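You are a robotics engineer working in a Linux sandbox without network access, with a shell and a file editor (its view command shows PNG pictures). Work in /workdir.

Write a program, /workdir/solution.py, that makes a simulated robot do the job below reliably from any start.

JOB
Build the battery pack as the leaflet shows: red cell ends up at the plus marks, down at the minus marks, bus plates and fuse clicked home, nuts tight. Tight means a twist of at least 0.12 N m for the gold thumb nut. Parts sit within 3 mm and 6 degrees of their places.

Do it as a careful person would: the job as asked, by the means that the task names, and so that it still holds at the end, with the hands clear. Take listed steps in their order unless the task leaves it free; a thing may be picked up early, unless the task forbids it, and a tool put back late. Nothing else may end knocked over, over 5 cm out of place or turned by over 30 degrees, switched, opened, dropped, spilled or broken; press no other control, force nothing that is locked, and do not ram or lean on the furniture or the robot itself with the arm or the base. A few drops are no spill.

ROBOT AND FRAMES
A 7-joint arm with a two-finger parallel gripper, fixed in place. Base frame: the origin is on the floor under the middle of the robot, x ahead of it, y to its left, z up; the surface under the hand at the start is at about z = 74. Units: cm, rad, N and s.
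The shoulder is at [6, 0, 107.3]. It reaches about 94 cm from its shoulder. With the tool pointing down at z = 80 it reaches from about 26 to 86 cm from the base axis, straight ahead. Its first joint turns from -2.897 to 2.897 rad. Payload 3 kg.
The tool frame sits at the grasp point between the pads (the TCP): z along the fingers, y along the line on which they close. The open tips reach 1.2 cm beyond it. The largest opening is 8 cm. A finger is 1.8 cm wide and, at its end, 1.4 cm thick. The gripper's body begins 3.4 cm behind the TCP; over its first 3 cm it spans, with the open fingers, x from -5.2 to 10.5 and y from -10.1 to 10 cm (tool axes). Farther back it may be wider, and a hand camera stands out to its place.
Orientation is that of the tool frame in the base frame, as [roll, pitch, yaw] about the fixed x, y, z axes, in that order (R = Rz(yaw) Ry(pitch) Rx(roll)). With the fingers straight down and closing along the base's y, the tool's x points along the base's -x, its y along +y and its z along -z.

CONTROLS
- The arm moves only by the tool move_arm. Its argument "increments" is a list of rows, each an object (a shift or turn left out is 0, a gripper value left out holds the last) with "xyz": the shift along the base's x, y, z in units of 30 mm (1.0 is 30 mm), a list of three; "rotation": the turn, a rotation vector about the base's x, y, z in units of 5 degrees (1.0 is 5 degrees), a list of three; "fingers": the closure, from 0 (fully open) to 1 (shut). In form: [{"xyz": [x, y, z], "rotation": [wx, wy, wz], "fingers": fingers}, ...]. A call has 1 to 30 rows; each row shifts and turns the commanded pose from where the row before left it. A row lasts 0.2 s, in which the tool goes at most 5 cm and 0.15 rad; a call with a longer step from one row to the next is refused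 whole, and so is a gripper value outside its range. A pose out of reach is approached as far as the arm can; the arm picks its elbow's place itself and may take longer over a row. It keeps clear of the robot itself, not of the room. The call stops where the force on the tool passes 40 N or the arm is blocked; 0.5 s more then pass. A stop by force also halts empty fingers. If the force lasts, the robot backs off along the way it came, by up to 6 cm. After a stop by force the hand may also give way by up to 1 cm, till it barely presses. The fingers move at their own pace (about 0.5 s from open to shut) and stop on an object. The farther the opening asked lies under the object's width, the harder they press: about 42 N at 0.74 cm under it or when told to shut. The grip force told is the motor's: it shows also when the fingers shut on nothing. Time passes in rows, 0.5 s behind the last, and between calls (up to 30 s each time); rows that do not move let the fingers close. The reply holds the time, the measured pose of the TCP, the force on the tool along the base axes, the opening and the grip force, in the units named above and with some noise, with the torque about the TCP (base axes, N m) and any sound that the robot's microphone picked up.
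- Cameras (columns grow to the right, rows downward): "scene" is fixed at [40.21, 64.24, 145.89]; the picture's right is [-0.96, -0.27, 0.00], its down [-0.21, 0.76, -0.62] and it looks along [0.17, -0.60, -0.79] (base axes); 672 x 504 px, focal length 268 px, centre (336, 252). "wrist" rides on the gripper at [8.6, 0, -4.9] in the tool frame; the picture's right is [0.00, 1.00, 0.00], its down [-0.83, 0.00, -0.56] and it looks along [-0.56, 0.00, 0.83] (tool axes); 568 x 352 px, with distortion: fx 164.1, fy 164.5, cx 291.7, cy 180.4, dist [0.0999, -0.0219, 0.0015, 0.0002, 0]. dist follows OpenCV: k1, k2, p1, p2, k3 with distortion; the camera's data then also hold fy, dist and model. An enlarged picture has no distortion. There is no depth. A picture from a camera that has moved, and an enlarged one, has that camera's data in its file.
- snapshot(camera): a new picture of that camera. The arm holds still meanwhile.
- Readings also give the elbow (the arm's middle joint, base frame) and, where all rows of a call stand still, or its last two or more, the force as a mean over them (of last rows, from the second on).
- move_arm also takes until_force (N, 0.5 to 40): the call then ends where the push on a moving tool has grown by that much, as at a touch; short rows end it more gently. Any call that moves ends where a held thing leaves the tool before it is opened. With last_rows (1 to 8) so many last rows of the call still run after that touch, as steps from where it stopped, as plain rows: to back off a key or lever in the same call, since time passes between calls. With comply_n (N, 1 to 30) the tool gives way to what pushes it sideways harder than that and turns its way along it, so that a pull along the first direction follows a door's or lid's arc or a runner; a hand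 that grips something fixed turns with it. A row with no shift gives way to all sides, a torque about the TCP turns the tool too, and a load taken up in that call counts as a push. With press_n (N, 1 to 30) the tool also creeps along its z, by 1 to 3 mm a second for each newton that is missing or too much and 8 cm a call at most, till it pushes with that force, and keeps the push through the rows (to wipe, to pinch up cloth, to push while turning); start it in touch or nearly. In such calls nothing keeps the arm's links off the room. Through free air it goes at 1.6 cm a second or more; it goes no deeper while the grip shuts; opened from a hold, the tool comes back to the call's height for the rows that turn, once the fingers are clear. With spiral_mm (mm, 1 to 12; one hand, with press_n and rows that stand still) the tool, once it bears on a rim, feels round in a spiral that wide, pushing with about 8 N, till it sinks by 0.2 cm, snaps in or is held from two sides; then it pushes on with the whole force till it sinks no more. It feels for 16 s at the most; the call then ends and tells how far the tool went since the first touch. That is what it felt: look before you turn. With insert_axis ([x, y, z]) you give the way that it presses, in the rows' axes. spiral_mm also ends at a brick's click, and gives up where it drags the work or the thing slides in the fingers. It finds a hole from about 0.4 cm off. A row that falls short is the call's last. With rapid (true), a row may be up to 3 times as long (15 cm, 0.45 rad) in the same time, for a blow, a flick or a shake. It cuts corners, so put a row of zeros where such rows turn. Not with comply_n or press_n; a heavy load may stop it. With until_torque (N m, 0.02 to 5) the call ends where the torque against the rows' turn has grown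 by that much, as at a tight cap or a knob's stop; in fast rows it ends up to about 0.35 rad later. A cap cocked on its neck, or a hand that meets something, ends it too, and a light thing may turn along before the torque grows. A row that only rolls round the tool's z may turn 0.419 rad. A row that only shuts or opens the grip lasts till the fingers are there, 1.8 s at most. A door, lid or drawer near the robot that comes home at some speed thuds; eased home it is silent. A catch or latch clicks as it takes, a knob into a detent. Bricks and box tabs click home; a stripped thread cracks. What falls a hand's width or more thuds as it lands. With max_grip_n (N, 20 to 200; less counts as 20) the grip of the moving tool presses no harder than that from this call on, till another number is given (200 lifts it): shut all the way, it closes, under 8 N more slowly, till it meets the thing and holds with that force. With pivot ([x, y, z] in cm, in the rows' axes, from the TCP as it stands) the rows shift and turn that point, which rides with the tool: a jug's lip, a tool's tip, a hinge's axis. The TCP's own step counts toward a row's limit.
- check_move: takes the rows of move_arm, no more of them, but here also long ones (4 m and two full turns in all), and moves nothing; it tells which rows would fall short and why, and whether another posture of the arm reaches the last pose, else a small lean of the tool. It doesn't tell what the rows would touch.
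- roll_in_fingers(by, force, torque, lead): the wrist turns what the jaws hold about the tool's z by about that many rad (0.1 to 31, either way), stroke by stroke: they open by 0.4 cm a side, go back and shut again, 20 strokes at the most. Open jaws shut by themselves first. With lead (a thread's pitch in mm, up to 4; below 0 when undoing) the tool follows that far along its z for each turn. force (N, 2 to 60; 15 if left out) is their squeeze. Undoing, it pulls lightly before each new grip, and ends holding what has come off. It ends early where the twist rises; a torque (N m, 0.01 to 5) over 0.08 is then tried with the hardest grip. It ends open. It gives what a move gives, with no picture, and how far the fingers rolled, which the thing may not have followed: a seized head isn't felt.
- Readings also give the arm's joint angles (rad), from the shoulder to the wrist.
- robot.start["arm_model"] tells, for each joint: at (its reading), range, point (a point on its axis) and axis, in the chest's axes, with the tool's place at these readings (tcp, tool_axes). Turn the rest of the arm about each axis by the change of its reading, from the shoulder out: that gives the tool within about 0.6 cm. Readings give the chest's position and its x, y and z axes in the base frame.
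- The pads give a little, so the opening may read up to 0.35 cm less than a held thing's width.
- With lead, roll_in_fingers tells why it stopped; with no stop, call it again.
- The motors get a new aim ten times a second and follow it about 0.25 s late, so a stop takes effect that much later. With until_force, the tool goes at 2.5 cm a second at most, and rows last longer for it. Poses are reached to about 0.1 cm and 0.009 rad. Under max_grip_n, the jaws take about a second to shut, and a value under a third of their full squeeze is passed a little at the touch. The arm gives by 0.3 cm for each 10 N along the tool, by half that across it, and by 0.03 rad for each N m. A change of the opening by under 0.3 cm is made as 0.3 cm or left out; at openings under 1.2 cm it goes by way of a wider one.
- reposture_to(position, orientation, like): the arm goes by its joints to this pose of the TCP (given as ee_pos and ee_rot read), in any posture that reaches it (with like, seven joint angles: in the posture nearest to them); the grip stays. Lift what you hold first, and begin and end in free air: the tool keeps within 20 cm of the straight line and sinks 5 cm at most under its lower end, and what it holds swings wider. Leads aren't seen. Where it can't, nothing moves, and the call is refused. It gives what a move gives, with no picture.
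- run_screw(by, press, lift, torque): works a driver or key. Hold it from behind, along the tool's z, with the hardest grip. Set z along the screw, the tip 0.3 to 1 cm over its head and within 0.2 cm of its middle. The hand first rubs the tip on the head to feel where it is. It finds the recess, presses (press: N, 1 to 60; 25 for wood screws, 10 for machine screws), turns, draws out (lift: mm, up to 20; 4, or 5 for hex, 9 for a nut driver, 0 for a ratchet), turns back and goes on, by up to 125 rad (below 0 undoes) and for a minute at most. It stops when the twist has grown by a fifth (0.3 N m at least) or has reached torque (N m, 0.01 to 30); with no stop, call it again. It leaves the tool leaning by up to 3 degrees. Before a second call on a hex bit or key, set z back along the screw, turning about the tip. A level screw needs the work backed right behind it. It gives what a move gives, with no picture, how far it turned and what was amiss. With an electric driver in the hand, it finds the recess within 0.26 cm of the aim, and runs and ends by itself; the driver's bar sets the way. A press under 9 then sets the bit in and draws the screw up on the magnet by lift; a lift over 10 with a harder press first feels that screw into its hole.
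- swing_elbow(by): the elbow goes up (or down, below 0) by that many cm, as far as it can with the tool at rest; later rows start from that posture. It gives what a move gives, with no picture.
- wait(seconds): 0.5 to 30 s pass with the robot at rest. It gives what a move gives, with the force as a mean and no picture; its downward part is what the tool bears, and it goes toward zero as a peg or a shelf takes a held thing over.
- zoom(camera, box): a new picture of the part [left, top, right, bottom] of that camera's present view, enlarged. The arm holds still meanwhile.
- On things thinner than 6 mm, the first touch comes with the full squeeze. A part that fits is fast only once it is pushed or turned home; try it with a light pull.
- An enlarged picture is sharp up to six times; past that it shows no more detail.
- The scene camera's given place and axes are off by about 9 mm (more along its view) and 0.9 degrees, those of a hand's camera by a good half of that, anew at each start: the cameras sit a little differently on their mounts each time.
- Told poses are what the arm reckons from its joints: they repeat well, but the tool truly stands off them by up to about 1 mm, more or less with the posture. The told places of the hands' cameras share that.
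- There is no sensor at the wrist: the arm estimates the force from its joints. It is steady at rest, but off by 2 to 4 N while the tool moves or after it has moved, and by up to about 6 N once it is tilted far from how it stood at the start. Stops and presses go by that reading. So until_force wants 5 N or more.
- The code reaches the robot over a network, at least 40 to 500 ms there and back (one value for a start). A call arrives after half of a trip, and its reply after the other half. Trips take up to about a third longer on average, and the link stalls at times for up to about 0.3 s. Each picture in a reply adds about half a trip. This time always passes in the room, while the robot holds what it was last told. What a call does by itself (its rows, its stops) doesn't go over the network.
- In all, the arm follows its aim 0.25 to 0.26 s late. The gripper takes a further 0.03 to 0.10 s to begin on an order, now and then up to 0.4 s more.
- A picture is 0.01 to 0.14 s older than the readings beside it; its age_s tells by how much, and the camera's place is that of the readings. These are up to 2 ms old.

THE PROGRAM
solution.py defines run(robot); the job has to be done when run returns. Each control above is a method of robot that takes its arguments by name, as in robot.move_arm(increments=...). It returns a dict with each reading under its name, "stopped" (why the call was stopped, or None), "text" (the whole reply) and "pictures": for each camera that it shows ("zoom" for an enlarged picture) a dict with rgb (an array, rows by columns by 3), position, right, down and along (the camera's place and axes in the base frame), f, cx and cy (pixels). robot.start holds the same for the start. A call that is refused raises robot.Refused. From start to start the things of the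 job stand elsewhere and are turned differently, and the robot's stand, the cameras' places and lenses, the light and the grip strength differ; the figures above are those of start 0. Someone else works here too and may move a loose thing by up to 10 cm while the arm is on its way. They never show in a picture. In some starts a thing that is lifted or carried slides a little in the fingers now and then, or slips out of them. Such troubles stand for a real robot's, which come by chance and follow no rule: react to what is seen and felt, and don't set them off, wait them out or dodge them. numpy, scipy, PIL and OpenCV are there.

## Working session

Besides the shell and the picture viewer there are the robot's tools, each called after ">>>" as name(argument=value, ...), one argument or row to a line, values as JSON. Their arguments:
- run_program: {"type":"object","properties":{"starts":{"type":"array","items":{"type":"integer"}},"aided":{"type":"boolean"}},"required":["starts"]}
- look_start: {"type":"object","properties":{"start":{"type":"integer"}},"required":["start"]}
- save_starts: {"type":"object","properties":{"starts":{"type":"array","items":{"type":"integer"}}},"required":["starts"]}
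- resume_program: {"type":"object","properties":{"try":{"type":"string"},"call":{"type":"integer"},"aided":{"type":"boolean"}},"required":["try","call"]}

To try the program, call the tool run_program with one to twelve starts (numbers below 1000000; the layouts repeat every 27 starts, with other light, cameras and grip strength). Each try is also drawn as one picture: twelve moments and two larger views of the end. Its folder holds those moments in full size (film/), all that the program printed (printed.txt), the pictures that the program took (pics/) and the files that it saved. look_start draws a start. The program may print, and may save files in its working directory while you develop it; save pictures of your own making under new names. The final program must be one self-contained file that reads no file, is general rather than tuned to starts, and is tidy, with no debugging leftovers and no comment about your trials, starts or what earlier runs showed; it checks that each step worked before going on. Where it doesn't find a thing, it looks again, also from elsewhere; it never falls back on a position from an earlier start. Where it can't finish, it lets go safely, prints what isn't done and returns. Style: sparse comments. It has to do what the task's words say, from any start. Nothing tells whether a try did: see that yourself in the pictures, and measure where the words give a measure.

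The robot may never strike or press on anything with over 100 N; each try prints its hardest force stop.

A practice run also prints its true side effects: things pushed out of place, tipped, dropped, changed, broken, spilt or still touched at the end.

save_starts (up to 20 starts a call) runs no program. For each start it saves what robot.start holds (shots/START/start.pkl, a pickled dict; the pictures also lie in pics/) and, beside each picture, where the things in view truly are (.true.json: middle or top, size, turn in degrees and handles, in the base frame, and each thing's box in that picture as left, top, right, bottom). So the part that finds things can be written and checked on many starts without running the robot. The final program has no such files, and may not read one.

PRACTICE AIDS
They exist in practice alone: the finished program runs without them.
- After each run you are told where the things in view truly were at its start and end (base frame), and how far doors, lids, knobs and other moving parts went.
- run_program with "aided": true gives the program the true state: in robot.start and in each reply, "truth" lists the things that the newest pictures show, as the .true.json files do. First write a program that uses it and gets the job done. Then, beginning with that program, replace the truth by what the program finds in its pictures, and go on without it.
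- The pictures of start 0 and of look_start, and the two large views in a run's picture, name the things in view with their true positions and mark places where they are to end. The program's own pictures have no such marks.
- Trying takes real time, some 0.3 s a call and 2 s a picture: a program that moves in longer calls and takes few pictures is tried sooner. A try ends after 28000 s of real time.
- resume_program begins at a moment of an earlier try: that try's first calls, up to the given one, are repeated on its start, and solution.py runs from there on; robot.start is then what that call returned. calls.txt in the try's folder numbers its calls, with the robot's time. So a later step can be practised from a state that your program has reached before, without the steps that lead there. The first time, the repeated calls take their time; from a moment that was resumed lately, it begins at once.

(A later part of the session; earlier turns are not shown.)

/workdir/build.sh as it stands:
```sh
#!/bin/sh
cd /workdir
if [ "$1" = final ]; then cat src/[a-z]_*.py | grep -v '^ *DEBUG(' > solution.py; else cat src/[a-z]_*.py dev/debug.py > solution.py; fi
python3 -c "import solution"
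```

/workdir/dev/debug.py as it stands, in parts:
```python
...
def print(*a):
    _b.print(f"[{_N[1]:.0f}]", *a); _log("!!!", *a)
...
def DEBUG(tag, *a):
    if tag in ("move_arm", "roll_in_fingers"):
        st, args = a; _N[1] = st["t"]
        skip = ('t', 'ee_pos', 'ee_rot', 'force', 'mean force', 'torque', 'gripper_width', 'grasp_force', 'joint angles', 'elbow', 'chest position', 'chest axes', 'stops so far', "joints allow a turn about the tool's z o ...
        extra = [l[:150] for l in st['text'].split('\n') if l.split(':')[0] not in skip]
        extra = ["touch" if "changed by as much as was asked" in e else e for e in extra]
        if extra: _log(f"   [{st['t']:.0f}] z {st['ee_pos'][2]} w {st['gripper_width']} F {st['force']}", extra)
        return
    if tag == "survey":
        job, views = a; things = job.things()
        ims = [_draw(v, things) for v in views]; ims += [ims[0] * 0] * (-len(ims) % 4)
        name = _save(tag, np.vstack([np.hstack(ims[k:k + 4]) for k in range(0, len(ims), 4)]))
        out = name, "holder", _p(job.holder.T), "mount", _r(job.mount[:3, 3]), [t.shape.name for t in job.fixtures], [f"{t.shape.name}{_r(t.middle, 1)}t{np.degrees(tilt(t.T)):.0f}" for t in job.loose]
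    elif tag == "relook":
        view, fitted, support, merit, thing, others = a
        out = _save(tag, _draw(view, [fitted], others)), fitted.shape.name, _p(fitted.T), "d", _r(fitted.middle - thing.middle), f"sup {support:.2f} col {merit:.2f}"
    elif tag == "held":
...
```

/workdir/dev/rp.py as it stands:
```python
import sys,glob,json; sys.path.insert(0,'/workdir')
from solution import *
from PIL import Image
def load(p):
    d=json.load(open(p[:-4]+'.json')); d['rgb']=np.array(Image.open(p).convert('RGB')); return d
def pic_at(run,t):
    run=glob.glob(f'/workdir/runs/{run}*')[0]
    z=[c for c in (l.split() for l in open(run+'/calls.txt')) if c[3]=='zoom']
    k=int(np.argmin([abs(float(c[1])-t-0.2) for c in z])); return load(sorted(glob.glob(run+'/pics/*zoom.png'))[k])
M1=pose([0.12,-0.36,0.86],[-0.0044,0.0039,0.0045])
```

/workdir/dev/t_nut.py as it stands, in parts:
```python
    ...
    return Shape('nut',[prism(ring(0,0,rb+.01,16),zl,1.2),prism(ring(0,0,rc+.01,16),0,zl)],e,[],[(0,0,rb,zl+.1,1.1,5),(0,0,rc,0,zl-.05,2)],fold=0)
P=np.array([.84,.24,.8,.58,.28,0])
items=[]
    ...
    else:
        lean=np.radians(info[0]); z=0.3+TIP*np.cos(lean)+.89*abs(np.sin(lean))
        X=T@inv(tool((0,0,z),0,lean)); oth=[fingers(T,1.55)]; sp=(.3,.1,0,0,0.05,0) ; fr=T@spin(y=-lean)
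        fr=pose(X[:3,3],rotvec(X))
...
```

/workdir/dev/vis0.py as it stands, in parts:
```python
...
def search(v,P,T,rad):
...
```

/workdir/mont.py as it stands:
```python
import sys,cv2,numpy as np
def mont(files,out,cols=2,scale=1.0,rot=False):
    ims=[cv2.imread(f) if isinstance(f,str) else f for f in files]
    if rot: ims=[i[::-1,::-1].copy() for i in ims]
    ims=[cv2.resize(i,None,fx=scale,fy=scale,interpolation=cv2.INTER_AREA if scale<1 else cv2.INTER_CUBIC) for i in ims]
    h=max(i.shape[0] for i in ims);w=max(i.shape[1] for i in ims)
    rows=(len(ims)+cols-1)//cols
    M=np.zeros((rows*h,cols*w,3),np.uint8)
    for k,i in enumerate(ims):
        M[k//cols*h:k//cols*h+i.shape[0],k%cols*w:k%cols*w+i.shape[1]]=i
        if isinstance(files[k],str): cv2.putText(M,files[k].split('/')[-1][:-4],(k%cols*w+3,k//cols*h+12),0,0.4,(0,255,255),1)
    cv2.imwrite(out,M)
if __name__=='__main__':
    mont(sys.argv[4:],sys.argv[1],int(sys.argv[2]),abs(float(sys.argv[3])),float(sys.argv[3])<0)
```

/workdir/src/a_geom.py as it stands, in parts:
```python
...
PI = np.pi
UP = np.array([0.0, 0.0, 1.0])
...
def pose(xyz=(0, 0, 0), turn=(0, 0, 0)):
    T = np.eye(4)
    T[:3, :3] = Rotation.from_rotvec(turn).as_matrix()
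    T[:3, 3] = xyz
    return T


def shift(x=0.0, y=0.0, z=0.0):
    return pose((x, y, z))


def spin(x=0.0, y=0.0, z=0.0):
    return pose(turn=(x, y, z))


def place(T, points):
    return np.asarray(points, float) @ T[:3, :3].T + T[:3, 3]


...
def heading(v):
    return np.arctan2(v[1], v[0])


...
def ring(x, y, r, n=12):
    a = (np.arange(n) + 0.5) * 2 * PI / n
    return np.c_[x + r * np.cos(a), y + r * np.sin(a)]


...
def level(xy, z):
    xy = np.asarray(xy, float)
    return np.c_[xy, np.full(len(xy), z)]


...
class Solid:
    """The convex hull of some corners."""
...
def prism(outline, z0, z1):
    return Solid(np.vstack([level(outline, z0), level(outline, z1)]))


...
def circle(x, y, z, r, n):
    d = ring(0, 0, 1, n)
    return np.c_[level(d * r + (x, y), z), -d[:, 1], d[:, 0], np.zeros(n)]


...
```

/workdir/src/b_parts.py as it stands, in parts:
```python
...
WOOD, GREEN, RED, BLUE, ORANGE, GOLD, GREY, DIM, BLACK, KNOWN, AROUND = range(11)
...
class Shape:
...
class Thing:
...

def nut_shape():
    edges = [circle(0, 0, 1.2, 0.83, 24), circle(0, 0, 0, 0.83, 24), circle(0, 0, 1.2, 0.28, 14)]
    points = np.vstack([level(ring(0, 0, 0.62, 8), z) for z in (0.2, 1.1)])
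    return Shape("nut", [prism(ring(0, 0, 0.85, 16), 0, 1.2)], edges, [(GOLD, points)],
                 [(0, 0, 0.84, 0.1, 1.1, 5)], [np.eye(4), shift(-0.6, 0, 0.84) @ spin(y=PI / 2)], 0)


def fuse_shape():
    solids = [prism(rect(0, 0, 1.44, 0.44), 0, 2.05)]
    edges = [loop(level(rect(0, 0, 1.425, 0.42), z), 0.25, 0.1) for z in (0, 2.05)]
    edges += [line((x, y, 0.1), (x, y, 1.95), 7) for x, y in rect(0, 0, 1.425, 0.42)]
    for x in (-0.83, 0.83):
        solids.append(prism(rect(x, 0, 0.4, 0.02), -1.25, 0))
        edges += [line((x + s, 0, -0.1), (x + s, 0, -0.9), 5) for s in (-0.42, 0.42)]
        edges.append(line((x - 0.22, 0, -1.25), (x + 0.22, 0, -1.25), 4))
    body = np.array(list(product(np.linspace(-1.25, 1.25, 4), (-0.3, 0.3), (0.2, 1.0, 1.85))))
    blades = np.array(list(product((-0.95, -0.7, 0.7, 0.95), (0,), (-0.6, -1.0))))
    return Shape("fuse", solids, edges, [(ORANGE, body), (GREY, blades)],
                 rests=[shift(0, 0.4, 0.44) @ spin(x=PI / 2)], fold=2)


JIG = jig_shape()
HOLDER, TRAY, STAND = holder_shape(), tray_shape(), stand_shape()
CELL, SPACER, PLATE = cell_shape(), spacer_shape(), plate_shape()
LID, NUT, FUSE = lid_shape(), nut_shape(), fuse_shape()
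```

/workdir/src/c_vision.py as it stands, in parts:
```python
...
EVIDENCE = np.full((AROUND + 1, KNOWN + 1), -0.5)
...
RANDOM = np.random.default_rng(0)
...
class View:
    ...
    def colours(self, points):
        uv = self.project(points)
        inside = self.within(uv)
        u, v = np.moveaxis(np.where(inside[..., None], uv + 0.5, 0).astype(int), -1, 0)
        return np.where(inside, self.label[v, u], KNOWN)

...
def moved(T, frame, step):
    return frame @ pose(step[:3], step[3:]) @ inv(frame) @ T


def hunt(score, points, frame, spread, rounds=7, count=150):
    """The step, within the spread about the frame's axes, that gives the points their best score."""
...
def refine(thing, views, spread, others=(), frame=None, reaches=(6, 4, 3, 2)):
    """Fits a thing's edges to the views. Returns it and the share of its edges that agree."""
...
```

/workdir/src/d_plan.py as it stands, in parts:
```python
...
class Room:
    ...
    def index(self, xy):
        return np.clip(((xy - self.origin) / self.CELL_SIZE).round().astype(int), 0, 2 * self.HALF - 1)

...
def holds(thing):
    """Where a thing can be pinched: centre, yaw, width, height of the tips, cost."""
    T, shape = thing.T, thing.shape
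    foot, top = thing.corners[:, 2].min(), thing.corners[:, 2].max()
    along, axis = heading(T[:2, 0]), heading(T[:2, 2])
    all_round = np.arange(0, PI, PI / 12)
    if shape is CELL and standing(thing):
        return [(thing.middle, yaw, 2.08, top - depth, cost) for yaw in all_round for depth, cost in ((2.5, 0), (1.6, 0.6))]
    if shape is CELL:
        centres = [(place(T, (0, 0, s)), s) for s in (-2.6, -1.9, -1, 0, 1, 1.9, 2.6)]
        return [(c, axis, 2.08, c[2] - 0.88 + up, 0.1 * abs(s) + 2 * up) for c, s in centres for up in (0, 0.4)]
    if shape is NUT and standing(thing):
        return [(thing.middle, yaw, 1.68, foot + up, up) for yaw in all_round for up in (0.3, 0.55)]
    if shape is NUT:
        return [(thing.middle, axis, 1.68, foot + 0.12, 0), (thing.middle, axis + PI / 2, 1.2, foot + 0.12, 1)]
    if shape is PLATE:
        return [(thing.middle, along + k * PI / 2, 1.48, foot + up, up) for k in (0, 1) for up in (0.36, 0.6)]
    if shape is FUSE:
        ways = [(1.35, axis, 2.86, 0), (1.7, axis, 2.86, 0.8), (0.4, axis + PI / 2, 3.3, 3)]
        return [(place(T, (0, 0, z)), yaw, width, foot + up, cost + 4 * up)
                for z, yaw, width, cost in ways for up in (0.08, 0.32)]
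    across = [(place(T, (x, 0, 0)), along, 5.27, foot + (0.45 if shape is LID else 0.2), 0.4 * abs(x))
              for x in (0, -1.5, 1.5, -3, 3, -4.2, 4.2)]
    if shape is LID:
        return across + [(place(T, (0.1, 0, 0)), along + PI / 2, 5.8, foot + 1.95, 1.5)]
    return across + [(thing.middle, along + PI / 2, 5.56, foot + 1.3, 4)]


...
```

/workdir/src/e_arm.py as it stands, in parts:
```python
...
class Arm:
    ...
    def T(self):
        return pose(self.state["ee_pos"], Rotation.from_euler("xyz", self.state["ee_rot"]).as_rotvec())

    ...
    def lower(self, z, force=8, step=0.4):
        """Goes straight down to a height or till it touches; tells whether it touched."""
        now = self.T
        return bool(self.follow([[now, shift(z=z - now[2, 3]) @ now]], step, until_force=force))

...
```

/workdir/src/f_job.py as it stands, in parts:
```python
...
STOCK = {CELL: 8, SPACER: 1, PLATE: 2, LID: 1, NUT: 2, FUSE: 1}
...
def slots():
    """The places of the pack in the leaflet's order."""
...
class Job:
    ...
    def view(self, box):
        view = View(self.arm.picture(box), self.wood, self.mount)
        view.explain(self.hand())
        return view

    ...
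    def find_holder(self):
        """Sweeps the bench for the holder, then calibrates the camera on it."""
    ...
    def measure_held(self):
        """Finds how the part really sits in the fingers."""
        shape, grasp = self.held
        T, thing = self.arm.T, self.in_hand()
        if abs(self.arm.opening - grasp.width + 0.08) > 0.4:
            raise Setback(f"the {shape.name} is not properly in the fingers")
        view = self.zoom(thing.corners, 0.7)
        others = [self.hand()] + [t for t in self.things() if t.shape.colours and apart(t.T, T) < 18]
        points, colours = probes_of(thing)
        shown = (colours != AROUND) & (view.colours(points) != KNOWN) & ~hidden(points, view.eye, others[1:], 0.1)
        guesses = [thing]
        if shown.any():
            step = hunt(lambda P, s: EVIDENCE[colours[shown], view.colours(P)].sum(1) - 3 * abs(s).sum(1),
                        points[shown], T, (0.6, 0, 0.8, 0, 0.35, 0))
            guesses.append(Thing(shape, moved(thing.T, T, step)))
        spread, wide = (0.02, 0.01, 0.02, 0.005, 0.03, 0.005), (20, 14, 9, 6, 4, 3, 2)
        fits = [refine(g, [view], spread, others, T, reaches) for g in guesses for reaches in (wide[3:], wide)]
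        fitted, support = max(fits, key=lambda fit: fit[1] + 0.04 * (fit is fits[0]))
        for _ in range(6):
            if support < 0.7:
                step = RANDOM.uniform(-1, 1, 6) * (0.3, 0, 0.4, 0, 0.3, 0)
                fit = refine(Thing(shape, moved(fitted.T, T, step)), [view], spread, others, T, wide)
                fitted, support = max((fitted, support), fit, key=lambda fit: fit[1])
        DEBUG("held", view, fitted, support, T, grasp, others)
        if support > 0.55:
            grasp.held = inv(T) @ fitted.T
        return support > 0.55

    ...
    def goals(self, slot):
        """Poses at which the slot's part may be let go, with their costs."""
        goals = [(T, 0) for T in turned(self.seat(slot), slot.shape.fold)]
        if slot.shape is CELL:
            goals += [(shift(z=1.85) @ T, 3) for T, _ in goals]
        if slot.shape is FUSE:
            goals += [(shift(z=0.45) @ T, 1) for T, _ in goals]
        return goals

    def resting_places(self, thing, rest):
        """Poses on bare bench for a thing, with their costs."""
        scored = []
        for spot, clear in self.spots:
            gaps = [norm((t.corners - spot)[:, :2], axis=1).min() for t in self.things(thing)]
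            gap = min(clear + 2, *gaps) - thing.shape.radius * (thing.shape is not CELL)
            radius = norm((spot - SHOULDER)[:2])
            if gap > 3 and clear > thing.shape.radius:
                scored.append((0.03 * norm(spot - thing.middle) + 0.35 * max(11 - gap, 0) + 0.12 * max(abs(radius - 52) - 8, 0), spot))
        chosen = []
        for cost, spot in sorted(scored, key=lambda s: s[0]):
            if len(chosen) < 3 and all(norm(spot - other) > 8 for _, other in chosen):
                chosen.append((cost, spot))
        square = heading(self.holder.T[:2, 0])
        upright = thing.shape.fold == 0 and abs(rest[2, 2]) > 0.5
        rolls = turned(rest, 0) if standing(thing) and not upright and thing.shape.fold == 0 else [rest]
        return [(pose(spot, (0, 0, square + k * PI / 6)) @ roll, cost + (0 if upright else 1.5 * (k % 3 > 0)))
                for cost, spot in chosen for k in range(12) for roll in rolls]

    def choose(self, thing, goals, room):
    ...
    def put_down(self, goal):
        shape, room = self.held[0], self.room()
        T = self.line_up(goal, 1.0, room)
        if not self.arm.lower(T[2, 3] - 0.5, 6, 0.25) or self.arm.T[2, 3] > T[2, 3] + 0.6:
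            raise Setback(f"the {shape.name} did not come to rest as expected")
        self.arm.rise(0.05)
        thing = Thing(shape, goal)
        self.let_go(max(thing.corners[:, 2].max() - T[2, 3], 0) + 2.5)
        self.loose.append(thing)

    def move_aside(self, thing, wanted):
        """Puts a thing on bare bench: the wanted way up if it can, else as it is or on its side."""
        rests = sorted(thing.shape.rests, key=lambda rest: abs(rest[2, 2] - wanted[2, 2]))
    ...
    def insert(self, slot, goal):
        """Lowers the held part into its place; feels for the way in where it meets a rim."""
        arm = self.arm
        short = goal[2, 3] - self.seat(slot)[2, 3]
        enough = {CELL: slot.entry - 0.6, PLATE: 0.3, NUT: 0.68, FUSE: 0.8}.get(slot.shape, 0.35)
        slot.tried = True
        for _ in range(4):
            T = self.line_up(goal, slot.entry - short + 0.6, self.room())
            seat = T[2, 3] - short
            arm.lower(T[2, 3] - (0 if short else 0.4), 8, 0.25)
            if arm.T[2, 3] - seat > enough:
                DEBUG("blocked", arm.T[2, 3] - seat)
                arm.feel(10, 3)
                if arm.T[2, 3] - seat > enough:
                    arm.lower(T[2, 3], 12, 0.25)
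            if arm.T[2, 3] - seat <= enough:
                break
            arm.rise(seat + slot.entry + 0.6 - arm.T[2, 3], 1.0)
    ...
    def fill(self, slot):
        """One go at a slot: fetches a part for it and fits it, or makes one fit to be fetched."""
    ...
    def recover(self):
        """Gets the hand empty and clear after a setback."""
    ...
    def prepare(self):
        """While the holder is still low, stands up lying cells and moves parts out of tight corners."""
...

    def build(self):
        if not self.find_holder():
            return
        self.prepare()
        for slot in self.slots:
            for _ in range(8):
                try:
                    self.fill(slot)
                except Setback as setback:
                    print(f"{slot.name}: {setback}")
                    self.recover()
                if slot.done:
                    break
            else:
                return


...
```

View /tmp/m.png

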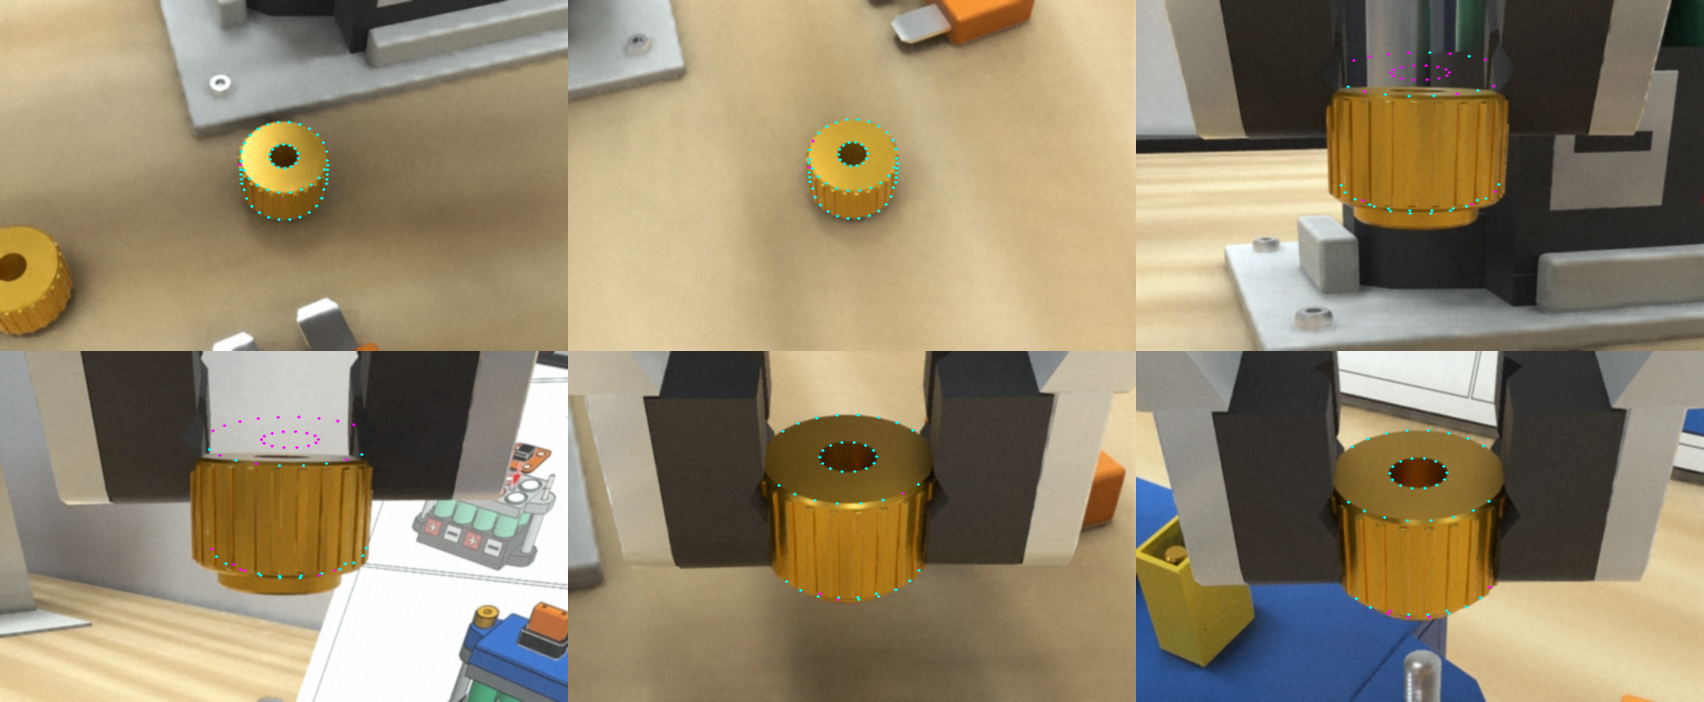

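```bash
cd /workdir/dev; sed -i 's/z=0.3+TIP/z=(0.55 if info[0] else 0.3)+TIP/; s/sp=(.3,.1,0,0,0.05,0)/sp=(.01,.1,.01 if info[0] else 0,0,0.002,0)/; s/P=np.array(\[.84,.24,.8,.58,.28,0\])/P=np.array([.85,.2,.83,.58,.285,0])/' t_nut.py; python3 t_nut.py
```

```text
[0] [0.867 0.193 0.848 0.606 0.284 0.001]
[0] [ 0.89   0.194  0.853  0.607  0.285 -0.004]
[0] [ 0.896  0.192  0.854  0.61   0.285 -0.002]
[0] [ 0.898  0.191  0.855  0.612  0.285 -0.002]
[0] [-0.  0.  0.] 0.0 0.97
[0] [-0.  0.  0.] 0.0 0.93
[0] [-0.17  0.    0.02] 1.5 0.83
[0] [-0.01 -0.    0.  ] 1.6 0.73
[0] [ 0.13  0.03 -0.  ] 0.6 0.84
[0] [ 0.13  0.04 -0.  ] 0.6 0.84
[0] [ 0.9    0.19   0.855  0.615  0.285 -0.002]
```

```bash
cd /workdir; python3 - <<'E'
p='src/b_parts.py'; s=open(p).read()
a=s.index("def nut_shape"); b=s.index("def fuse_shape")
s=s[:a]+'''def nut_shape():
    edges = [circle(0, 0, z, r, n) for z, r, n in
             ((1.2, 0.85, 24), (1.2, 0.285, 14), (0.19, 0.85, 24), (0, 0.6, 18), (0, 0.285, 14))]
    points = np.vstack([level(ring(0, 0, 0.62, 8), z) for z in (0.3, 1.1)])
    solids = [prism(ring(0, 0, 0.87, 16), 0.19, 1.2), prism(ring(0, 0, 0.61, 16), 0, 0.19)]
    rests = [np.eye(4), shift(z=1.2) @ spin(x=PI), shift(-0.6, 0, 0.85) @ spin(y=PI / 2)]
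    return Shape("nut", solids, edges, [(GOLD, points)], [(0, 0, 0.87, 0.3, 1.1, 5), (0, 0, 0.6, 0, 0.15, 2)], rests, 0)


'''+s[b:]
open(p,'w').write(s)

p='src/d_plan.py'; s=open(p).read()
s=s.replace('''        return [(thing.middle, yaw, 1.68, foot + up, up) for yaw in all_round for up in (0.3, 0.55)]
    if shape is NUT:
        return [(thing.middle, axis, 1.68, foot + 0.12, 0), (thing.middle, axis + PI / 2, 1.2, foot + 0.12, 1)]
''','''        return [(thing.middle, yaw, 1.64, foot + up, up) for yaw in all_round for up in (0.15, 0.4)]
    if shape is NUT:
        return [(place(T, (0, 0, z)), axis, 1.64, foot + 0.12, 0.5 * z) for z in (0.7, 1.3)]
''')
open(p,'w').write(s)

p='src/f_job.py'; s=open(p).read()
a=s.index("        guesses = [thing]\n        if shown.any()"); b=s.index('        DEBUG("held"')
s=s[:a]+'''        # A part that slides does so downward, or it swings about the line between the pads.
        frame = pose(T[:3, 3], (0, 0, heading(T[:2, 1]) - PI / 2))
        guesses = [thing]
        for reach in (0, 0.6) if shown.any() else ():
            step = hunt(lambda P, s: EVIDENCE[colours[shown], view.colours(P)].sum(1) - 3 * abs(s).sum(1),
                        points[shown], frame, (reach, 0, 0.9, 0, 0.35, 0))
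            guesses.append(Thing(shape, moved(thing.T, frame, step)))
        wide, fits = (20, 14, 9, 6, 4, 3, 2), []
        for guess, reaches, across in product(guesses, (wide[3:], wide), (0, 0.02)):
            fit = refine(guess, [view], (across, 0.01, 0.1, 0.005, 0.02, 0.005), others, frame, reaches)
            strayed = abs((fit[0].middle - thing.middle) @ frame[:3, 0]) * (shape not in (SPACER, LID))
            fits.append((fit[1] - min(1.5 * strayed, 0.2) - 0.03 * (guess is not thing), *fit))
        _, fitted, support = max(fits, key=lambda fit: fit[0])
        for _ in range(8):
            if support < 0.6:
                step = RANDOM.uniform(-1, 1, 6) * (0.3, 0, 0.4, 0, 0.3, 0)
                guess = Thing(shape, moved(fitted.T, frame, step))
                fit = refine(guess, [view], (0.02, 0.01, 0.1, 0.005, 0.02, 0.005), others, frame, wide)
                fitted, support = max((fitted, support), fit, key=lambda fit: fit[1])
'''+s[b:]
s=s.replace('''        if slot.shape is FUSE:
            goals += [(shift(z=0.45) @ T, 1) for T, _ in goals]
''','''        if slot.shape is FUSE:
            goals += [(shift(z=0.45) @ T, 1) for T, _ in goals]
        if slot.shape is NUT:
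            goals = [(shift(z=0.45) @ T, 0) for T, _ in goals]
''')
s=s.replace("arm.lower(T[2, 3] - (0 if short else 0.4), 8, 0.25)","arm.lower(T[2, 3] if short and slot.shape is not NUT else seat - 0.4, 8, 0.25)")
s=s.replace('''        return [(pose(spot, (0, 0, square + k * PI / 6)) @ roll, cost + (0 if upright else 1.5 * (k % 3 > 0)))
                for cost, spot in chosen for k in range(12) for roll in rolls]
''','''        tips = (0, -0.33, 0.33) if thing.shape is NUT else (0,)
        return [(pose(spot + 1.5 * abs(tip) * UP, (0, 0, square + k * PI / 6)) @ spin(y=tip) @ roll,
                 cost + 6 * abs(tip) + (0 if upright else 1.5 * (k % 3 > 0)))
                for (cost, spot), k, roll, tip in product(chosen, range(12), rolls, tips)]
''')
s=s.replace('''        self.loose.append(thing)

    def move_aside''','''        self.loose.append(thing)
        self.stale |= shape is NUT

    def move_aside''')
s=s.replace('''        for slot in self.slots:
            for _ in range(8):
                try:''','''        for slot in self.slots:
            DEBUG("slot", self, slot)
            for _ in range(8):
                try:''')
open(p,'w').write(s)

p='dev/debug.py'; s=open(p).read()
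s=s.replace('''    if tag == "survey":''','''    if tag == "slot":
        import pickle
        job, slot = a; k = job.slots.index(slot)
        pk = lambda t: (t.shape.name, t.T, [s.corners for s in t.shape.solids] if not t.shape.edges else None)
        pickle.dump(dict(k=k, mount=job.mount, wood=job.wood, lens=job.lens, holder=job.holder.T, fixtures=[pk(t) for t in job.fixtures],
                         loose=[pk(t) for t in job.loose], spots=job.spots, stale=job.stale), open(f"state{k}.pkl", "wb"))
        out = k, slot.name, "t", job.arm.state["t"]
    elif tag == "survey":''')
s+='''
import os as _os
if _os.path.exists("/workdir/dev/resume.txt"):
    def run(robot):
        import pickle
        d = pickle.load(open(open("/workdir/dev/resume.txt").read().strip(), "rb"))
        robot.start.setdefault("pictures", {})["wrist"] = d["lens"]
        job = Job(robot)
        names = {s.name: s for s in (JIG, TRAY, STAND, *STOCK)}
        up = lambda n, T, c: Thing(names[n] if c is None else Shape(n, [Solid(x) for x in c], [], []), T)
        job.mount, job.wood, job.holder, job.spots, job.stale = d["mount"], d["wood"], Thing(HOLDER, d["holder"]), d["spots"], d["stale"]
        job.fixtures, job.loose = [up(*t) for t in d["fixtures"]], [up(*t) for t in d["loose"]]
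        for s in job.slots[:d["k"]]: s.done = True
        job.assemble()
        print([s.name for s in job.slots if not s.done])
'''
open(p,'w').write(s)
p='src/f_job.py'; s=open(p).read()
a=s.index("    def build(self)")
s=s[:a]+'''    def assemble(self):
        for slot in self.slots:
            DEBUG("slot", self, slot)
            for _ in range(8):
                try:
                    if not slot.done:
                        self.fill(slot)
                except Setback as setback:
                    print(f"{slot.name}: {setback}")
                    self.recover()
            if not slot.done:
                return


def run(robot):
    job = Job(robot)
    if job.find_holder():
        job.prepare()
        job.assemble()
    left = [slot.name for slot in job.slots if not slot.done]
    print("Not done: " + "; ".join(left) if left else "The pack is built.")
'''
open(p,'w').write(s)
E
./build.sh; cat > dev/res.sh <<'E'
#!/bin/sh
# usage: res.sh RUN K   (no args: off)
cd /workdir
[ -z "$1" ] && { rm -f dev/resume.txt; exit; }
d=$(ls -d /workdir/runs/$1*); echo $d/state$2.pkl > dev/resume.txt
t=$(grep " slot $2 " $d/log.txt | awk '{print $NF}')
echo $d t=$t; awk -v t=$t '$2<=t+0.051{n=$0} END{print n}' $d/calls.txt
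E
chmod +x dev/res.sh
```

```text
(no output)
```

>>> run_program(
  starts=[1,2,3,4],
)

```text
start 1: the program ran to its end; ended at 1246 s after 504 calls; force stops 0; side effects: none; picture: runs/015_start1/film.png
truly, at the start (base frame, cm): lithium cell middle [49.0, 35.4, 77.5], turned -12.0 degrees; lithium cell middle [58.3, 23.7, 77.9], turned 90.0 degrees; lithium cell middle [58.3, 28.5, 77.9], turned 90.0 degrees; lithium cell middle [53.5, 23.7, 77.9], turned 90.0 degrees; lithium cell middle [58.3, 39.8, 77.5], turned 49.0 degrees; lithium cell middle [60.4, 17.0, 77.5], turned 157.0 degrees; lithium cell middle [63.1, 28.5, 77.9], turned 90.0 degrees; lithium cell middle [67.9, 23.7, 77.9], turned 90.0 degrees; grey cell spacer middle [40.3, -3.5, 75.0], turned 19.0 degrees; blue pack lid middle [67.1, -18.7, 75.7], turned -169.0 degrees; copper bus plate middle [71.9, 16.8, 74.6], turned -99.0 degrees; copper bus plate middle [64.9, 9.6, 74.6], turned -106.0 degrees; gold thumb nut middle [61.5, -0.5, 74.6], turned -31.0 degrees; gold thumb nut middle [62.6, -5.9, 74.6], turned -175.0 degrees; orange fuse middle [66.1, -1.3, 74.4], turned 99.0 degrees; cell holder middle [56.0, 7.0, 79.4], turned -90.0 degrees
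truly, at the end (base frame, cm): lithium cell middle [54.7, 10.7, 78.4], turned 58.0 degrees; lithium cell middle [54.7, 5.7, 78.4], turned 5.0 degrees; lithium cell middle [54.7, 3.2, 78.4], turned 105.0 degrees; lithium cell middle [54.7, 8.2, 78.4], turned 90.0 degrees; grey cell spacer middle [55.9, 7.0, 81.6], turned 90.0 degrees; blue pack lid middle [55.9, 7.0, 83.5], turned -90.0 degrees; gold thumb nut middle [55.9, 13.2, 84.1], turned 170.0 degrees; gold thumb nut middle [56.0, 0.8, 84.1], turned 87.0 degrees; orange fuse middle [55.9, 8.0, 85.3], turned 90.0 degrees; cell holder middle [55.9, 7.0, 79.4], turned -90.0 degrees; battery pack leaflet middle [88.4, 12.7, 87.3], turned -83.0 degrees
[562] bus plate 2: the part left the fingers
[1246] The pack is built.

start 2: the program ran to its end; ended at 1705 s after 839 calls; force stops 0; side effects: none; picture: runs/015_start2/film.png
truly, at the start (base frame, cm): lithium cell middle [44.0, 25.9, 77.5], turned -97.0 degrees; lithium cell middle [58.3, 18.7, 77.9], turned 90.0 degrees; lithium cell middle [58.3, 23.5, 77.9], turned 90.0 degrees; lithium cell middle [53.5, 18.7, 77.9], turned 90.0 degrees; lithium cell middle [74.1, 31.9, 77.5], turned 153.0 degrees; lithium cell middle [63.1, 18.7, 77.9], turned 90.0 degrees; lithium cell middle [63.1, 23.5, 77.9], turned 90.0 degrees; lithium cell middle [67.9, 18.7, 77.9], turned 90.0 degrees; grey cell spacer middle [53.0, -18.1, 75.0], turned 39.0 degrees; blue pack lid middle [44.9, 7.9, 75.7], turned 67.0 degrees; copper bus plate middle [70.4, 9.8, 74.6], turned 149.0 degrees; copper bus plate middle [66.2, 2.0, 74.6], turned 168.0 degrees; gold thumb nut middle [63.0, -8.6, 74.6], turned -92.0 degrees; gold thumb nut middle [69.7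, -7.5, 74.6], turned -156.0 degrees; orange fuse middle [67.4, -23.0, 74.4], turned 66.0 degrees
truly, at the end (base frame, cm): lithium cell middle [57.2, -1.8, 78.4], turned 136.0 degrees; lithium cell middle [54.7, 0.7, 78.4], turned 93.0 degrees; lithium cell middle [54.7, -1.8, 78.4], turned 31.0 degrees; grey cell spacer middle [55.9, 2.0, 81.6], turned 90.0 degrees; blue pack lid middle [55.9, 1.9, 83.5], turned -90.0 degrees; gold thumb nut middle [55.9, 8.2, 84.1], turned -97.0 degrees; gold thumb nut middle [55.9, -4.2, 84.1], turned -166.0 degrees; orange fuse middle [67.4, -23.0, 74.4], turned 66.0 degrees
[1069] fuse: no fuse in sight
[1177] fuse: no fuse in sight
[1269] fuse: the arm fell short
[1356] fuse: the arm fell short
[1442] fuse: the arm fell short
[1530] fuse: the arm fell short
[1617] fuse: the arm fell short
[1703] fuse: the arm fell short
[1705] Not done: fuse

start 3: the program ran to its end; ended at 1038 s after 492 calls; force stops 0; side effects: none; picture: runs/015_start3/film.png
truly, at the start (base frame, cm): lithium cell middle [14.1, 54.3, 77.5], turned 97.0 degrees; lithium cell middle [32.6, 41.4, 77.5], turned 122.0 degrees; lithium cell middle [24.6, 64.9, 77.9], turned 135.0 degrees; lithium cell middle [24.6, 58.1, 77.9], turned 135.0 degrees; lithium cell middle [13.3, 69.0, 77.5], turned 101.0 degrees; lithium cell middle [31.4, 64.9, 77.9], turned 135.0 degrees; lithium cell middle [28.0, 68.3, 77.9], turned 135.0 degrees; lithium cell middle [34.8, 68.3, 77.9], turned 135.0 degrees; grey cell spacer middle [39.1, 18.7, 75.0], turned -119.0 degrees; blue pack lid middle [56.9, 36.2, 75.7], turned -32.0 degrees; copper bus plate middle [39.0, 63.1, 74.6], turned 43.0 degrees; copper bus plate middle [44.2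, 58.3, 74.6], turned -75.0 degrees; gold thumb nut middle [51.0, 53.1, 74.6], turned 61.0 degrees; orange fuse middle [56.6, 48.1, 74.4], turned -125.0 degrees
truly, at the end (base frame, cm): lithium cell middle [38.2, 46.3, 78.4], turned 41.0 degrees; lithium cell middle [34.6, 49.9, 78.4], turned 102.0 degrees; lithium cell middle [39.9, 44.5, 78.4], turned 149.0 degrees; lithium cell middle [36.4, 48.1, 78.4], turned 134.0 degrees; grey cell spacer middle [38.2, 48.1, 81.6], turned -45.0 degrees; blue pack lid middle [38.2, 48.1, 83.5], turned -45.0 degrees; gold thumb nut middle [33.8, 52.5, 84.1], turned -39.0 degrees; gold thumb nut middle [42.5, 43.7, 84.1], turned 27.0 degrees; orange fuse middle [37.4, 48.8, 85.8], turned 135.0 degrees; cell holder middle [38.1, 48.1, 79.4], turned -46.0 degrees; battery pack leaflet middle [54.1, 74.5, 87.3], turned -35.0 degrees
[1008] fuse: the arm fell short
[1012] fuse: the arm fell short
[1017] fuse: the arm fell short
[1021] fuse: the arm fell short
[1025] fuse: the arm fell short
[1028] fuse: the arm fell short
[1032] fuse: the arm fell short
[1036] fuse: the arm fell short
[1038] Not done: fuse

start 4: the program ran to its end; ended at 1188 s after 497 calls; force stops 0; side effects: none; picture: runs/015_start4/film.png
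truly, at the start (base frame, cm): lithium cell middle [21.0, 77.6, 77.5], turned 64.0 degrees; lithium cell middle [36.8, 67.6, 77.5], turned -59.0 degrees; lithium cell middle [24.6, 72.0, 77.9], turned 135.0 degrees; lithium cell middle [24.6, 65.2, 77.9], turned 135.0 degrees; lithium cell middle [25.0, 80.9, 77.5], turned -157.0 degrees; lithium cell middle [30.9, 69.5, 77.9], turned 70.0 degrees; lithium cell middle [28.0, 75.4, 77.9], turned 135.0 degrees; lithium cell middle [34.8, 75.4, 77.9], turned 135.0 degrees; grey cell spacer middle [22.1, 50.3, 75.0], turned -53.0 degrees; blue pack lid middle [34.3, 34.4, 75.7], turned 145.0 degrees; copper bus plate middle [48.1, 67.5, 74.6], turned 168.0 degrees; copper bus plate middle [42.3, 63.1, 74.6], turned -17.0 degrees; gold thumb nut middle [48.3, 59.0, 74.6], turned -128.0 degrees; gold thumb nut middle [50.3, 42.9, 74.6], turned 63.0 degrees; orange fuse middle [62.1, 39.5, 74.4], turned -85.0 degrees
truly, at the end (base frame, cm): lithium cell middle [38.2, 53.4, 78.4], turned -173.0 degrees; lithium cell middle [34.6, 56.9, 78.4], turned 55.0 degrees; lithium cell middle [39.9, 51.6, 78.4], turned 140.0 degrees; lithium cell middle [36.5, 55.2, 78.4], turned 122.0 degrees; grey cell spacer middle [38.1, 55.1, 81.6], turned -46.0 degrees; blue pack lid middle [38.2, 55.1, 83.5], turned -46.0 degrees; gold thumb nut middle [33.9, 59.6, 84.1], turned 105.0 degrees; gold thumb nut middle [42.5, 50.7, 84.1], turned 8.0 degrees; orange fuse middle [37.5, 55.8, 85.3], turned 134.0 degrees; cell holder middle [38.2, 55.1, 79.4], turned -46.0 degrees; battery pack leaflet middle [60.1, 77.3, 87.3], turned -48.0 degrees
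[618] lid: the fingers met something above the lid
[1188] The pack is built.
```

```bash
cd /workdir; for s in 1 3 4; do echo == $s; cut -c1-260 runs/015_start$s/log.txt | sed -n '/slot 14/,$p' | head -32; done
```

```text
== 1
[1190] slot 14 fuse t 1190.5
[1196] relook d064 fuse [65.68, -1.24, 74.49] yaw 8.5 tilt 91.1 d [0.06, 0.05, 0.0] sup 0.89 col 1.13
[1196] plan cost 2.7/5.4 w 2.86 open 4.2 [67.4, -1.0, 75.6] turn 9 lean 30 -> [54.7, 8.1, 87.0] turn -10 lean -61
[1207] held d065 d [-0.02, 0.08, -0.07] [0.2, 1.4, 0.0] sup 0.84
[1215] held d066 d [-0.04, -0.02, 0.04] [-0.3, -2.8, -0.2] sup 0.72
[1222] in 0.62
[1231] pack d [0.02, 0.04, 0.0] 0.08 sup 0.87
[1231] part d067 [-0.16, -0.01, 0.14] sup 0.66 tilt 0.1 True
   [1240] z 88.15 w 0.0 F [-2.1, 4.1, 14.5] ['heard: snap']
[1240] pressed home -0.02
[1246] pack d [0.03, -0.01, 0.0] -0.0 sup 0.87
[1246] part d068 [-0.2, -0.04, 0.13] sup 1.00 tilt 2.2 True
!!! The pack is built.
== 3
[961] slot 14 fuse t 960.9
[967] relook d061 fuse [56.97, 47.85, 74.51] yaw 145.4 tilt 91.4 d [0.02, -0.02, 0.0] sup 0.82 col 0.79
[967] plan cost 1.8/6.2 w 2.86 open 4.2 [55.9, 48.6, 75.6] turn -79 lean -29 -> [36.7, 48.0, 86.7] turn 167 lean 62
[977] held d062 d [-0.13, -0.0, -0.11] [0.4, -3.7, -0.0] sup 0.91
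[988] held d063 d [0.05, -0.01, 0.01] [-0.2, 1.7, 0.1] sup 0.95
   [993] z 87.27 w 2.83 F [0.0, 0.4, 0.1] ['touch']
[993] blocked 1.02
   [998] z 86.59 w 2.83 F [1.5, 1.4, 2.0] ['the tool went since the first touch: [-0.28, -0.19, -0.67]', 'stopped in row 3: it sank and bears again, or is held from two sides; the commanded pose is now the measured one']
[998] in 0.34
   [1008] z 92.9 w 7.97 F [1.6, -0.3, 0.6] ['out of reach, approached as far as the arm can: row 7 (row 7: joint 6, 7 at its end (1 is at the shoulder); short by 0.1 cm and 0.105 rad)']
!!! fuse: the arm fell short
   [1012] z 93.58 w 7.97 F [0.7, -0.8, 1.2] ['out of reach, approached as far as the arm can: row 4 (row 4: joint 6, 7 at its end (1 is at the shoulder); short by 0.1 cm and 0.087 rad)']
!!! fuse: the arm fell short
   [1017] z 94.24 w 7.97 F [0.9, -0.1, 1.1] ['out of reach, approached as far as the arm can: row 4 (row 4: joint 6, 7 at its end (1 is at the shoulder); short by 0.1 cm and 0.087 rad)']
!!! fuse: the arm fell short
   [1021] z 94.87 w 7.97 F [0.1, 0.9, 0.2] ['out of reach, approached as far as the arm can: row 4 (row 4: joint 6, 7 at its end (1 is at the shoulder); short by 0.2 cm and 0.087 rad)']
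!!! fuse: the arm fell short
   [1025] z 95.61 w 7.97 F [1.5, -0.9, -0.1] ['out of reach, approached as far as the arm can: row 3 (row 3: joint 6, 7 at its end (1 is at the shoulder); short by 0.1 cm and 0.052 rad)']
!!! fuse: the arm fell short
   [1028] z 96.37 w 7.97 F [2.0, 0.7, 1.0] ['out of reach, approached as far as the arm can: row 3 (row 3: joint 6, 7 at its end (1 is at the shoulder); short by 0.2 cm and 0.052 rad)']
!!! fuse: the arm fell short
   [1032] z 97.09 w 7.97 F [1.2, -0.2, 0.4] ['out of reach, approached as far as the arm can: row 3 (row 3: joint 6, 7 at its end (1 is at the shoulder); short by 0.2 cm and 0.052 rad)']
!!! fuse: the arm fell short
   [1036] z 97.82 w 7.97 F [1.5, 0.6, 1.7] ['out of reach, approached as far as the arm can: row 3 (row 3: joint 6, 7 at its end (1 is at the shoulder); short by 0.2 cm and 0.052 rad)']
!!! fuse: the arm fell short
!!! Not done: fuse
== 4
[1124] slot 14 fuse t 1123.6
[1132] relook d062 fuse [62.48, 39.5, 74.55] yaw -175.3 tilt 90.7 d [0.04, 0.07, 0.0] sup 0.85 col 1.19
[1132] plan cost 2.6/4.8 w 2.86 open 4.2 [60.8, 39.4, 75.6] turn 149 lean 47 -> [36.7, 55.0, 87.0] turn -17 lean -44
[1144] held d063 d [-0.05, 0.04, -0.11] [-0.0, -3.2, -0.2] sup 0.88
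[1153] held d064 d [0.01, -0.01, 0.05] [0.0, -0.2, 0.1] sup 0.96
   [1159] z 87.25 w 2.84 F [-0.3, -1.3, -0.5] ['touch']
[1159] in 0.66
[1167] pack d [-0.01, 0.03, 0.0] 0.22 sup 0.84
[1167] part d065 [-0.01, -0.06, 0.7] sup 0.94 tilt 1.3 True
   [1179] z 88.18 w 0.0 F [-1.1, -2.8, 15.7] ['heard: snap']
[1179] pressed home 0.0
[1188] pack d [-0.01, 0.01, 0.0] -0.01 sup 0.84
[1188] part d066 [-0.03, -0.08, 0.13] sup 1.00 tilt 0.8 True
!!! The pack is built.
```

```bash
cd /workdir; cat > dev/odd.py <<'E'
import sys,re,glob
for d in sorted(sum((glob.glob(f'/workdir/runs/{a}*') for a in sys.argv[1:]),[])):
    print('==',d[14:]); prev=''; last=None
    for l in open(d+'/log.txt'):
        l=l.rstrip(); odd=False
        m=re.search(r'sup ([\d.]+)',l)
        if m and float(m.group(1))<0.7: odd=True
        m=re.search(r'(held|relook) .*?d \[([^\]]*)\](?: \[([^\]]*)\])?',l)
        if m and (max(abs(float(x)) for x in m.group(2).split(','))>0.25 or m.group(3) and max(abs(float(x)) for x in m.group(3).split(','))>5): odd=True
        m=re.search(r'plan cost [\d.]+/([\d.]+)',l)
        if m and float(m.group(1))>5: odd=True
        if l.startswith('!!!') or 'blocked' in l or 'False' in l or 'survey' in l: odd=True
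        if l.startswith('   [') and not re.search(r"\['touch'\]|heard: snap|fingers rolled: [12]\d",l): odd=True
        if 'survey' in l:
            names=re.findall(r"'([a-z ]+?)\[",l); l=l[:l.index('holder')]+re.search(r"\['jig[^\]]*\]",l).group(0).replace("'","")+' '+' '.join(f"{n}:{names.count(n)}" for n in dict.fromkeys(names))
        key=re.sub(r'[-\d.]+','',l)
        if odd and key not in (prev,last): print(l[:210])
        if odd: prev,last=key,prev
E
python3 dev/odd.py 015
```

```text
== 015_start1
[85] survey d001 [jig, leaflet, tray, fuse stand] cell:8 lid:1 bus plate:2 fuse:1 spacer:1 nut:2
[522] blocked 0.61
   [532] z 83.65 w 1.46 F [-1.1, 3.7, 0.1] ['the tool went since the first touch: [0.22, -0.22, 0.01]', 'stopped in row 3: it sank and bears again, or is held from two sides; the commanded pose is now the measu
   [562] z 86.39 w 0.0 F [0.7, 0.5, -2.5] ['heard: thud', 'stopped in row 10: the held thing left the tool; the commanded pose is now the measured one']
!!! bus plate 2: the part left the fingers
[569] part d044 [-0.0, 0.01, -0.1] sup 0.38 tilt 0.6 False
[620] survey d047 [jig, tray, fuse stand, leaflet] lid:1 bus plate:1 fuse:1 nut:2
[669] relook d052 lid [67.03, -18.63, 74.02] yaw -169.0 tilt 0.0 d [0.05, 0.04, 0.0] sup 1.00 col 1.08
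   [1182] z 84.9 w 2.75 F [-0.5, 1.7, -0.5] ['fingers rolled: 6.999', 'strokes: 7', 'stopped: the twist at the wrist rose to the torque asked for']
[1196] plan cost 2.7/5.4 w 2.86 open 4.2 [67.4, -1.0, 75.6] turn 9 lean 30 -> [54.7, 8.1, 87.0] turn -10 lean -61
[1231] part d067 [-0.16, -0.01, 0.14] sup 0.66 tilt 0.1 True
!!! The pack is built.
== 015_start2
[84] survey d001 [jig, leaflet, leaflet, tray, fuse stand] cell:8 lid:1 bus plate:2 spacer:1 nut:2
[584] relook d047 lid [44.9, 7.83, 74.03] yaw 67.4 tilt 0.0 d [0.03, 0.01, 0.0] sup 0.99 col 0.84
   [818] z 84.94 w 2.78 F [-0.9, -0.5, -0.8] ['fingers rolled: 4.677', 'strokes: 4', 'stopped: the twist at the wrist rose to the torque asked for']
[1069] survey d059 [jig, tray, fuse stand, leaflet] 
!!! fuse: no fuse in sight
[1115] survey d060 [jig, tray, fuse stand, leaflet, leaflet] 
[1177] survey d061 [jig, tray, fuse stand, leaflet] 
!!! fuse: no fuse in sight
   [1269] z 98.98 w 7.99 F [0.2, -0.7, -0.4] ['out of reach, approached as far as the arm can: row 4 (row 4: joint 1 at its end (1 is at the shoulder); short by 1.0 cm and 0.0 rad)']
!!! fuse: the arm fell short
[1310] survey d063 [jig, tray, fuse stand, leaflet, leaflet] 
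   [1356] z 98.98 w 7.99 F [0.6, -2.1, -1.3] ['out of reach, approached as far as the arm can: row 4 (row 4: joint 1 at its end (1 is at the shoulder); short by 0.8 cm and 0.0 rad)']
!!! fuse: the arm fell short
[1397] survey d064 [jig, tray, fuse stand, leaflet, leaflet] 
   [1442] z 99.01 w 7.99 F [0.0, -1.6, -0.3] ['out of reach, approached as far as the arm can: row 4 (row 4: joint 1 at its end (1 is at the shoulder); short by 0.7 cm and 0.0 rad)']
!!! fuse: the arm fell short
[1484] survey d065 [jig, tray, fuse stand, leaflet, leaflet] 
   [1530] z 99.08 w 7.99 F [0.1, -0.3, -0.1] ['out of reach, approached as far as the arm can: row 4 (row 4: joint 1 at its end (1 is at the shoulder); short by 1.1 cm and 0.0 rad)']
!!! fuse: the arm fell short
[1571] survey d066 [jig, tray, fuse stand, leaflet, leaflet] 
   [1617] z 99.03 w 7.99 F [1.3, -1.5, -0.3] ['out of reach, approached as far as the arm can: row 4 (row 4: joint 1 at its end (1 is at the shoulder); short by 0.9 cm and 0.0 rad)']
!!! fuse: the arm fell short
[1658] survey d067 [jig, tray, fuse stand, leaflet] 
   [1703] z 99.05 w 7.99 F [0.3, -0.7, -0.3] ['out of reach, approached as far as the arm can: row 4 (row 4: joint 1 at its end (1 is at the shoulder); short by 2.0 cm and 0.0 rad)']
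!!! fuse: the arm fell short
!!! Not done: fuse
== 015_start3
[77] survey d001 [jig, leaflet, tray, fuse stand] cell:8 lid:1 bus plate:2 fuse:1 spacer:1 nut:2
[419] blocked 3.93
   [423] z 85.3 w 5.2 F [2.2, 0.0, -0.5] ['the tool went since the first touch: [0.1, -0.13, -0.66]', 'stopped in row 3: it sank and bears again, or is held from two sides; the commanded pose is now the measure
[562] relook d049 lid [56.93, 36.18, 74.06] yaw -32.3 tilt 0.0 d [-0.0, 0.02, 0.0] sup 1.00 col 1.01
   [953] z 85.11 w 2.58 F [2.5, 1.8, 2.3] ['fingers rolled: 0.908', 'strokes: 2', 'stopped: the twist at the wrist rose to the torque asked for']
[967] plan cost 1.8/6.2 w 2.86 open 4.2 [55.9, 48.6, 75.6] turn -79 lean -29 -> [36.7, 48.0, 86.7] turn 167 lean 62
[993] blocked 1.02
   [998] z 86.59 w 2.83 F [1.5, 1.4, 2.0] ['the tool went since the first touch: [-0.28, -0.19, -0.67]', 'stopped in row 3: it sank and bears again, or is held from two sides; the commanded pose is now the meas
   [1008] z 92.9 w 7.97 F [1.6, -0.3, 0.6] ['out of reach, approached as far as the arm can: row 7 (row 7: joint 6, 7 at its end (1 is at the shoulder); short by 0.1 cm and 0.105 rad)']
!!! fuse: the arm fell short
!!! Not done: fuse
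== 015_start4
[88] survey d001 [jig, leaflet, leaflet, tray, fuse stand] cell:8 lid:1 bus plate:2 fuse:1 spacer:1 nut:2
[311] plan cost 1.1/5.3 w 2.08 open 3.4 [34.7, 75.4, 81.3] turn 36 lean -20 -> [36.3, 55.2, 83.6] turn 33 lean -20
[611] relook d048 lid [34.28, 34.4, 74.03] yaw 145.1 tilt 0.0 d [0.01, 0.02, 0.0] sup 1.00 col 1.00
!!! lid: the fingers met something above the lid
[663] survey d049 [jig, tray, fuse stand, leaflet] lid:1 fuse:1 nut:2
[674] relook d050 lid [27.74, 33.85, 74.03] yaw 130.9 tilt 0.0 d [0.01, 0.03, 0.0] sup 1.00 col 1.07
[705] blocked 1.34
   [710] z 83.49 w 5.24 F [0.3, 0.5, -1.2] ['the tool went since the first touch: [0.12, -0.13, -1.3]', 'stopped in row 3: it sank and bears again, or is held from two sides; the commanded pose is now the measu
   [771] z 85.27 w 1.56 F [0.3, -4.2, 8.0] ['the tool went since the first touch: [-0.19, 0.36, -0.59]']
   [932] z 84.97 w 2.58 F [0.3, -0.6, -0.3] ['fingers rolled: 5.585', 'strokes: 4', 'stopped: the twist at the wrist rose to the torque asked for']
!!! The pack is built.
```

```bash
cd /workdir/runs/015_start2; ls *survey*; python3 -c "
from PIL import Image
im=Image.open('d001_survey.jpg'); print(im.size); im.resize((im.width*3//4,im.height*3//4)).save('/tmp/m.png')"
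```

```text
d001_survey.jpg
d059_survey.jpg
d060_survey.jpg
d061_survey.jpg
d062_survey.jpg
d063_survey.jpg
d064_survey.jpg
d065_survey.jpg
d066_survey.jpg
d067_survey.jpg
(2272, 1053)
```

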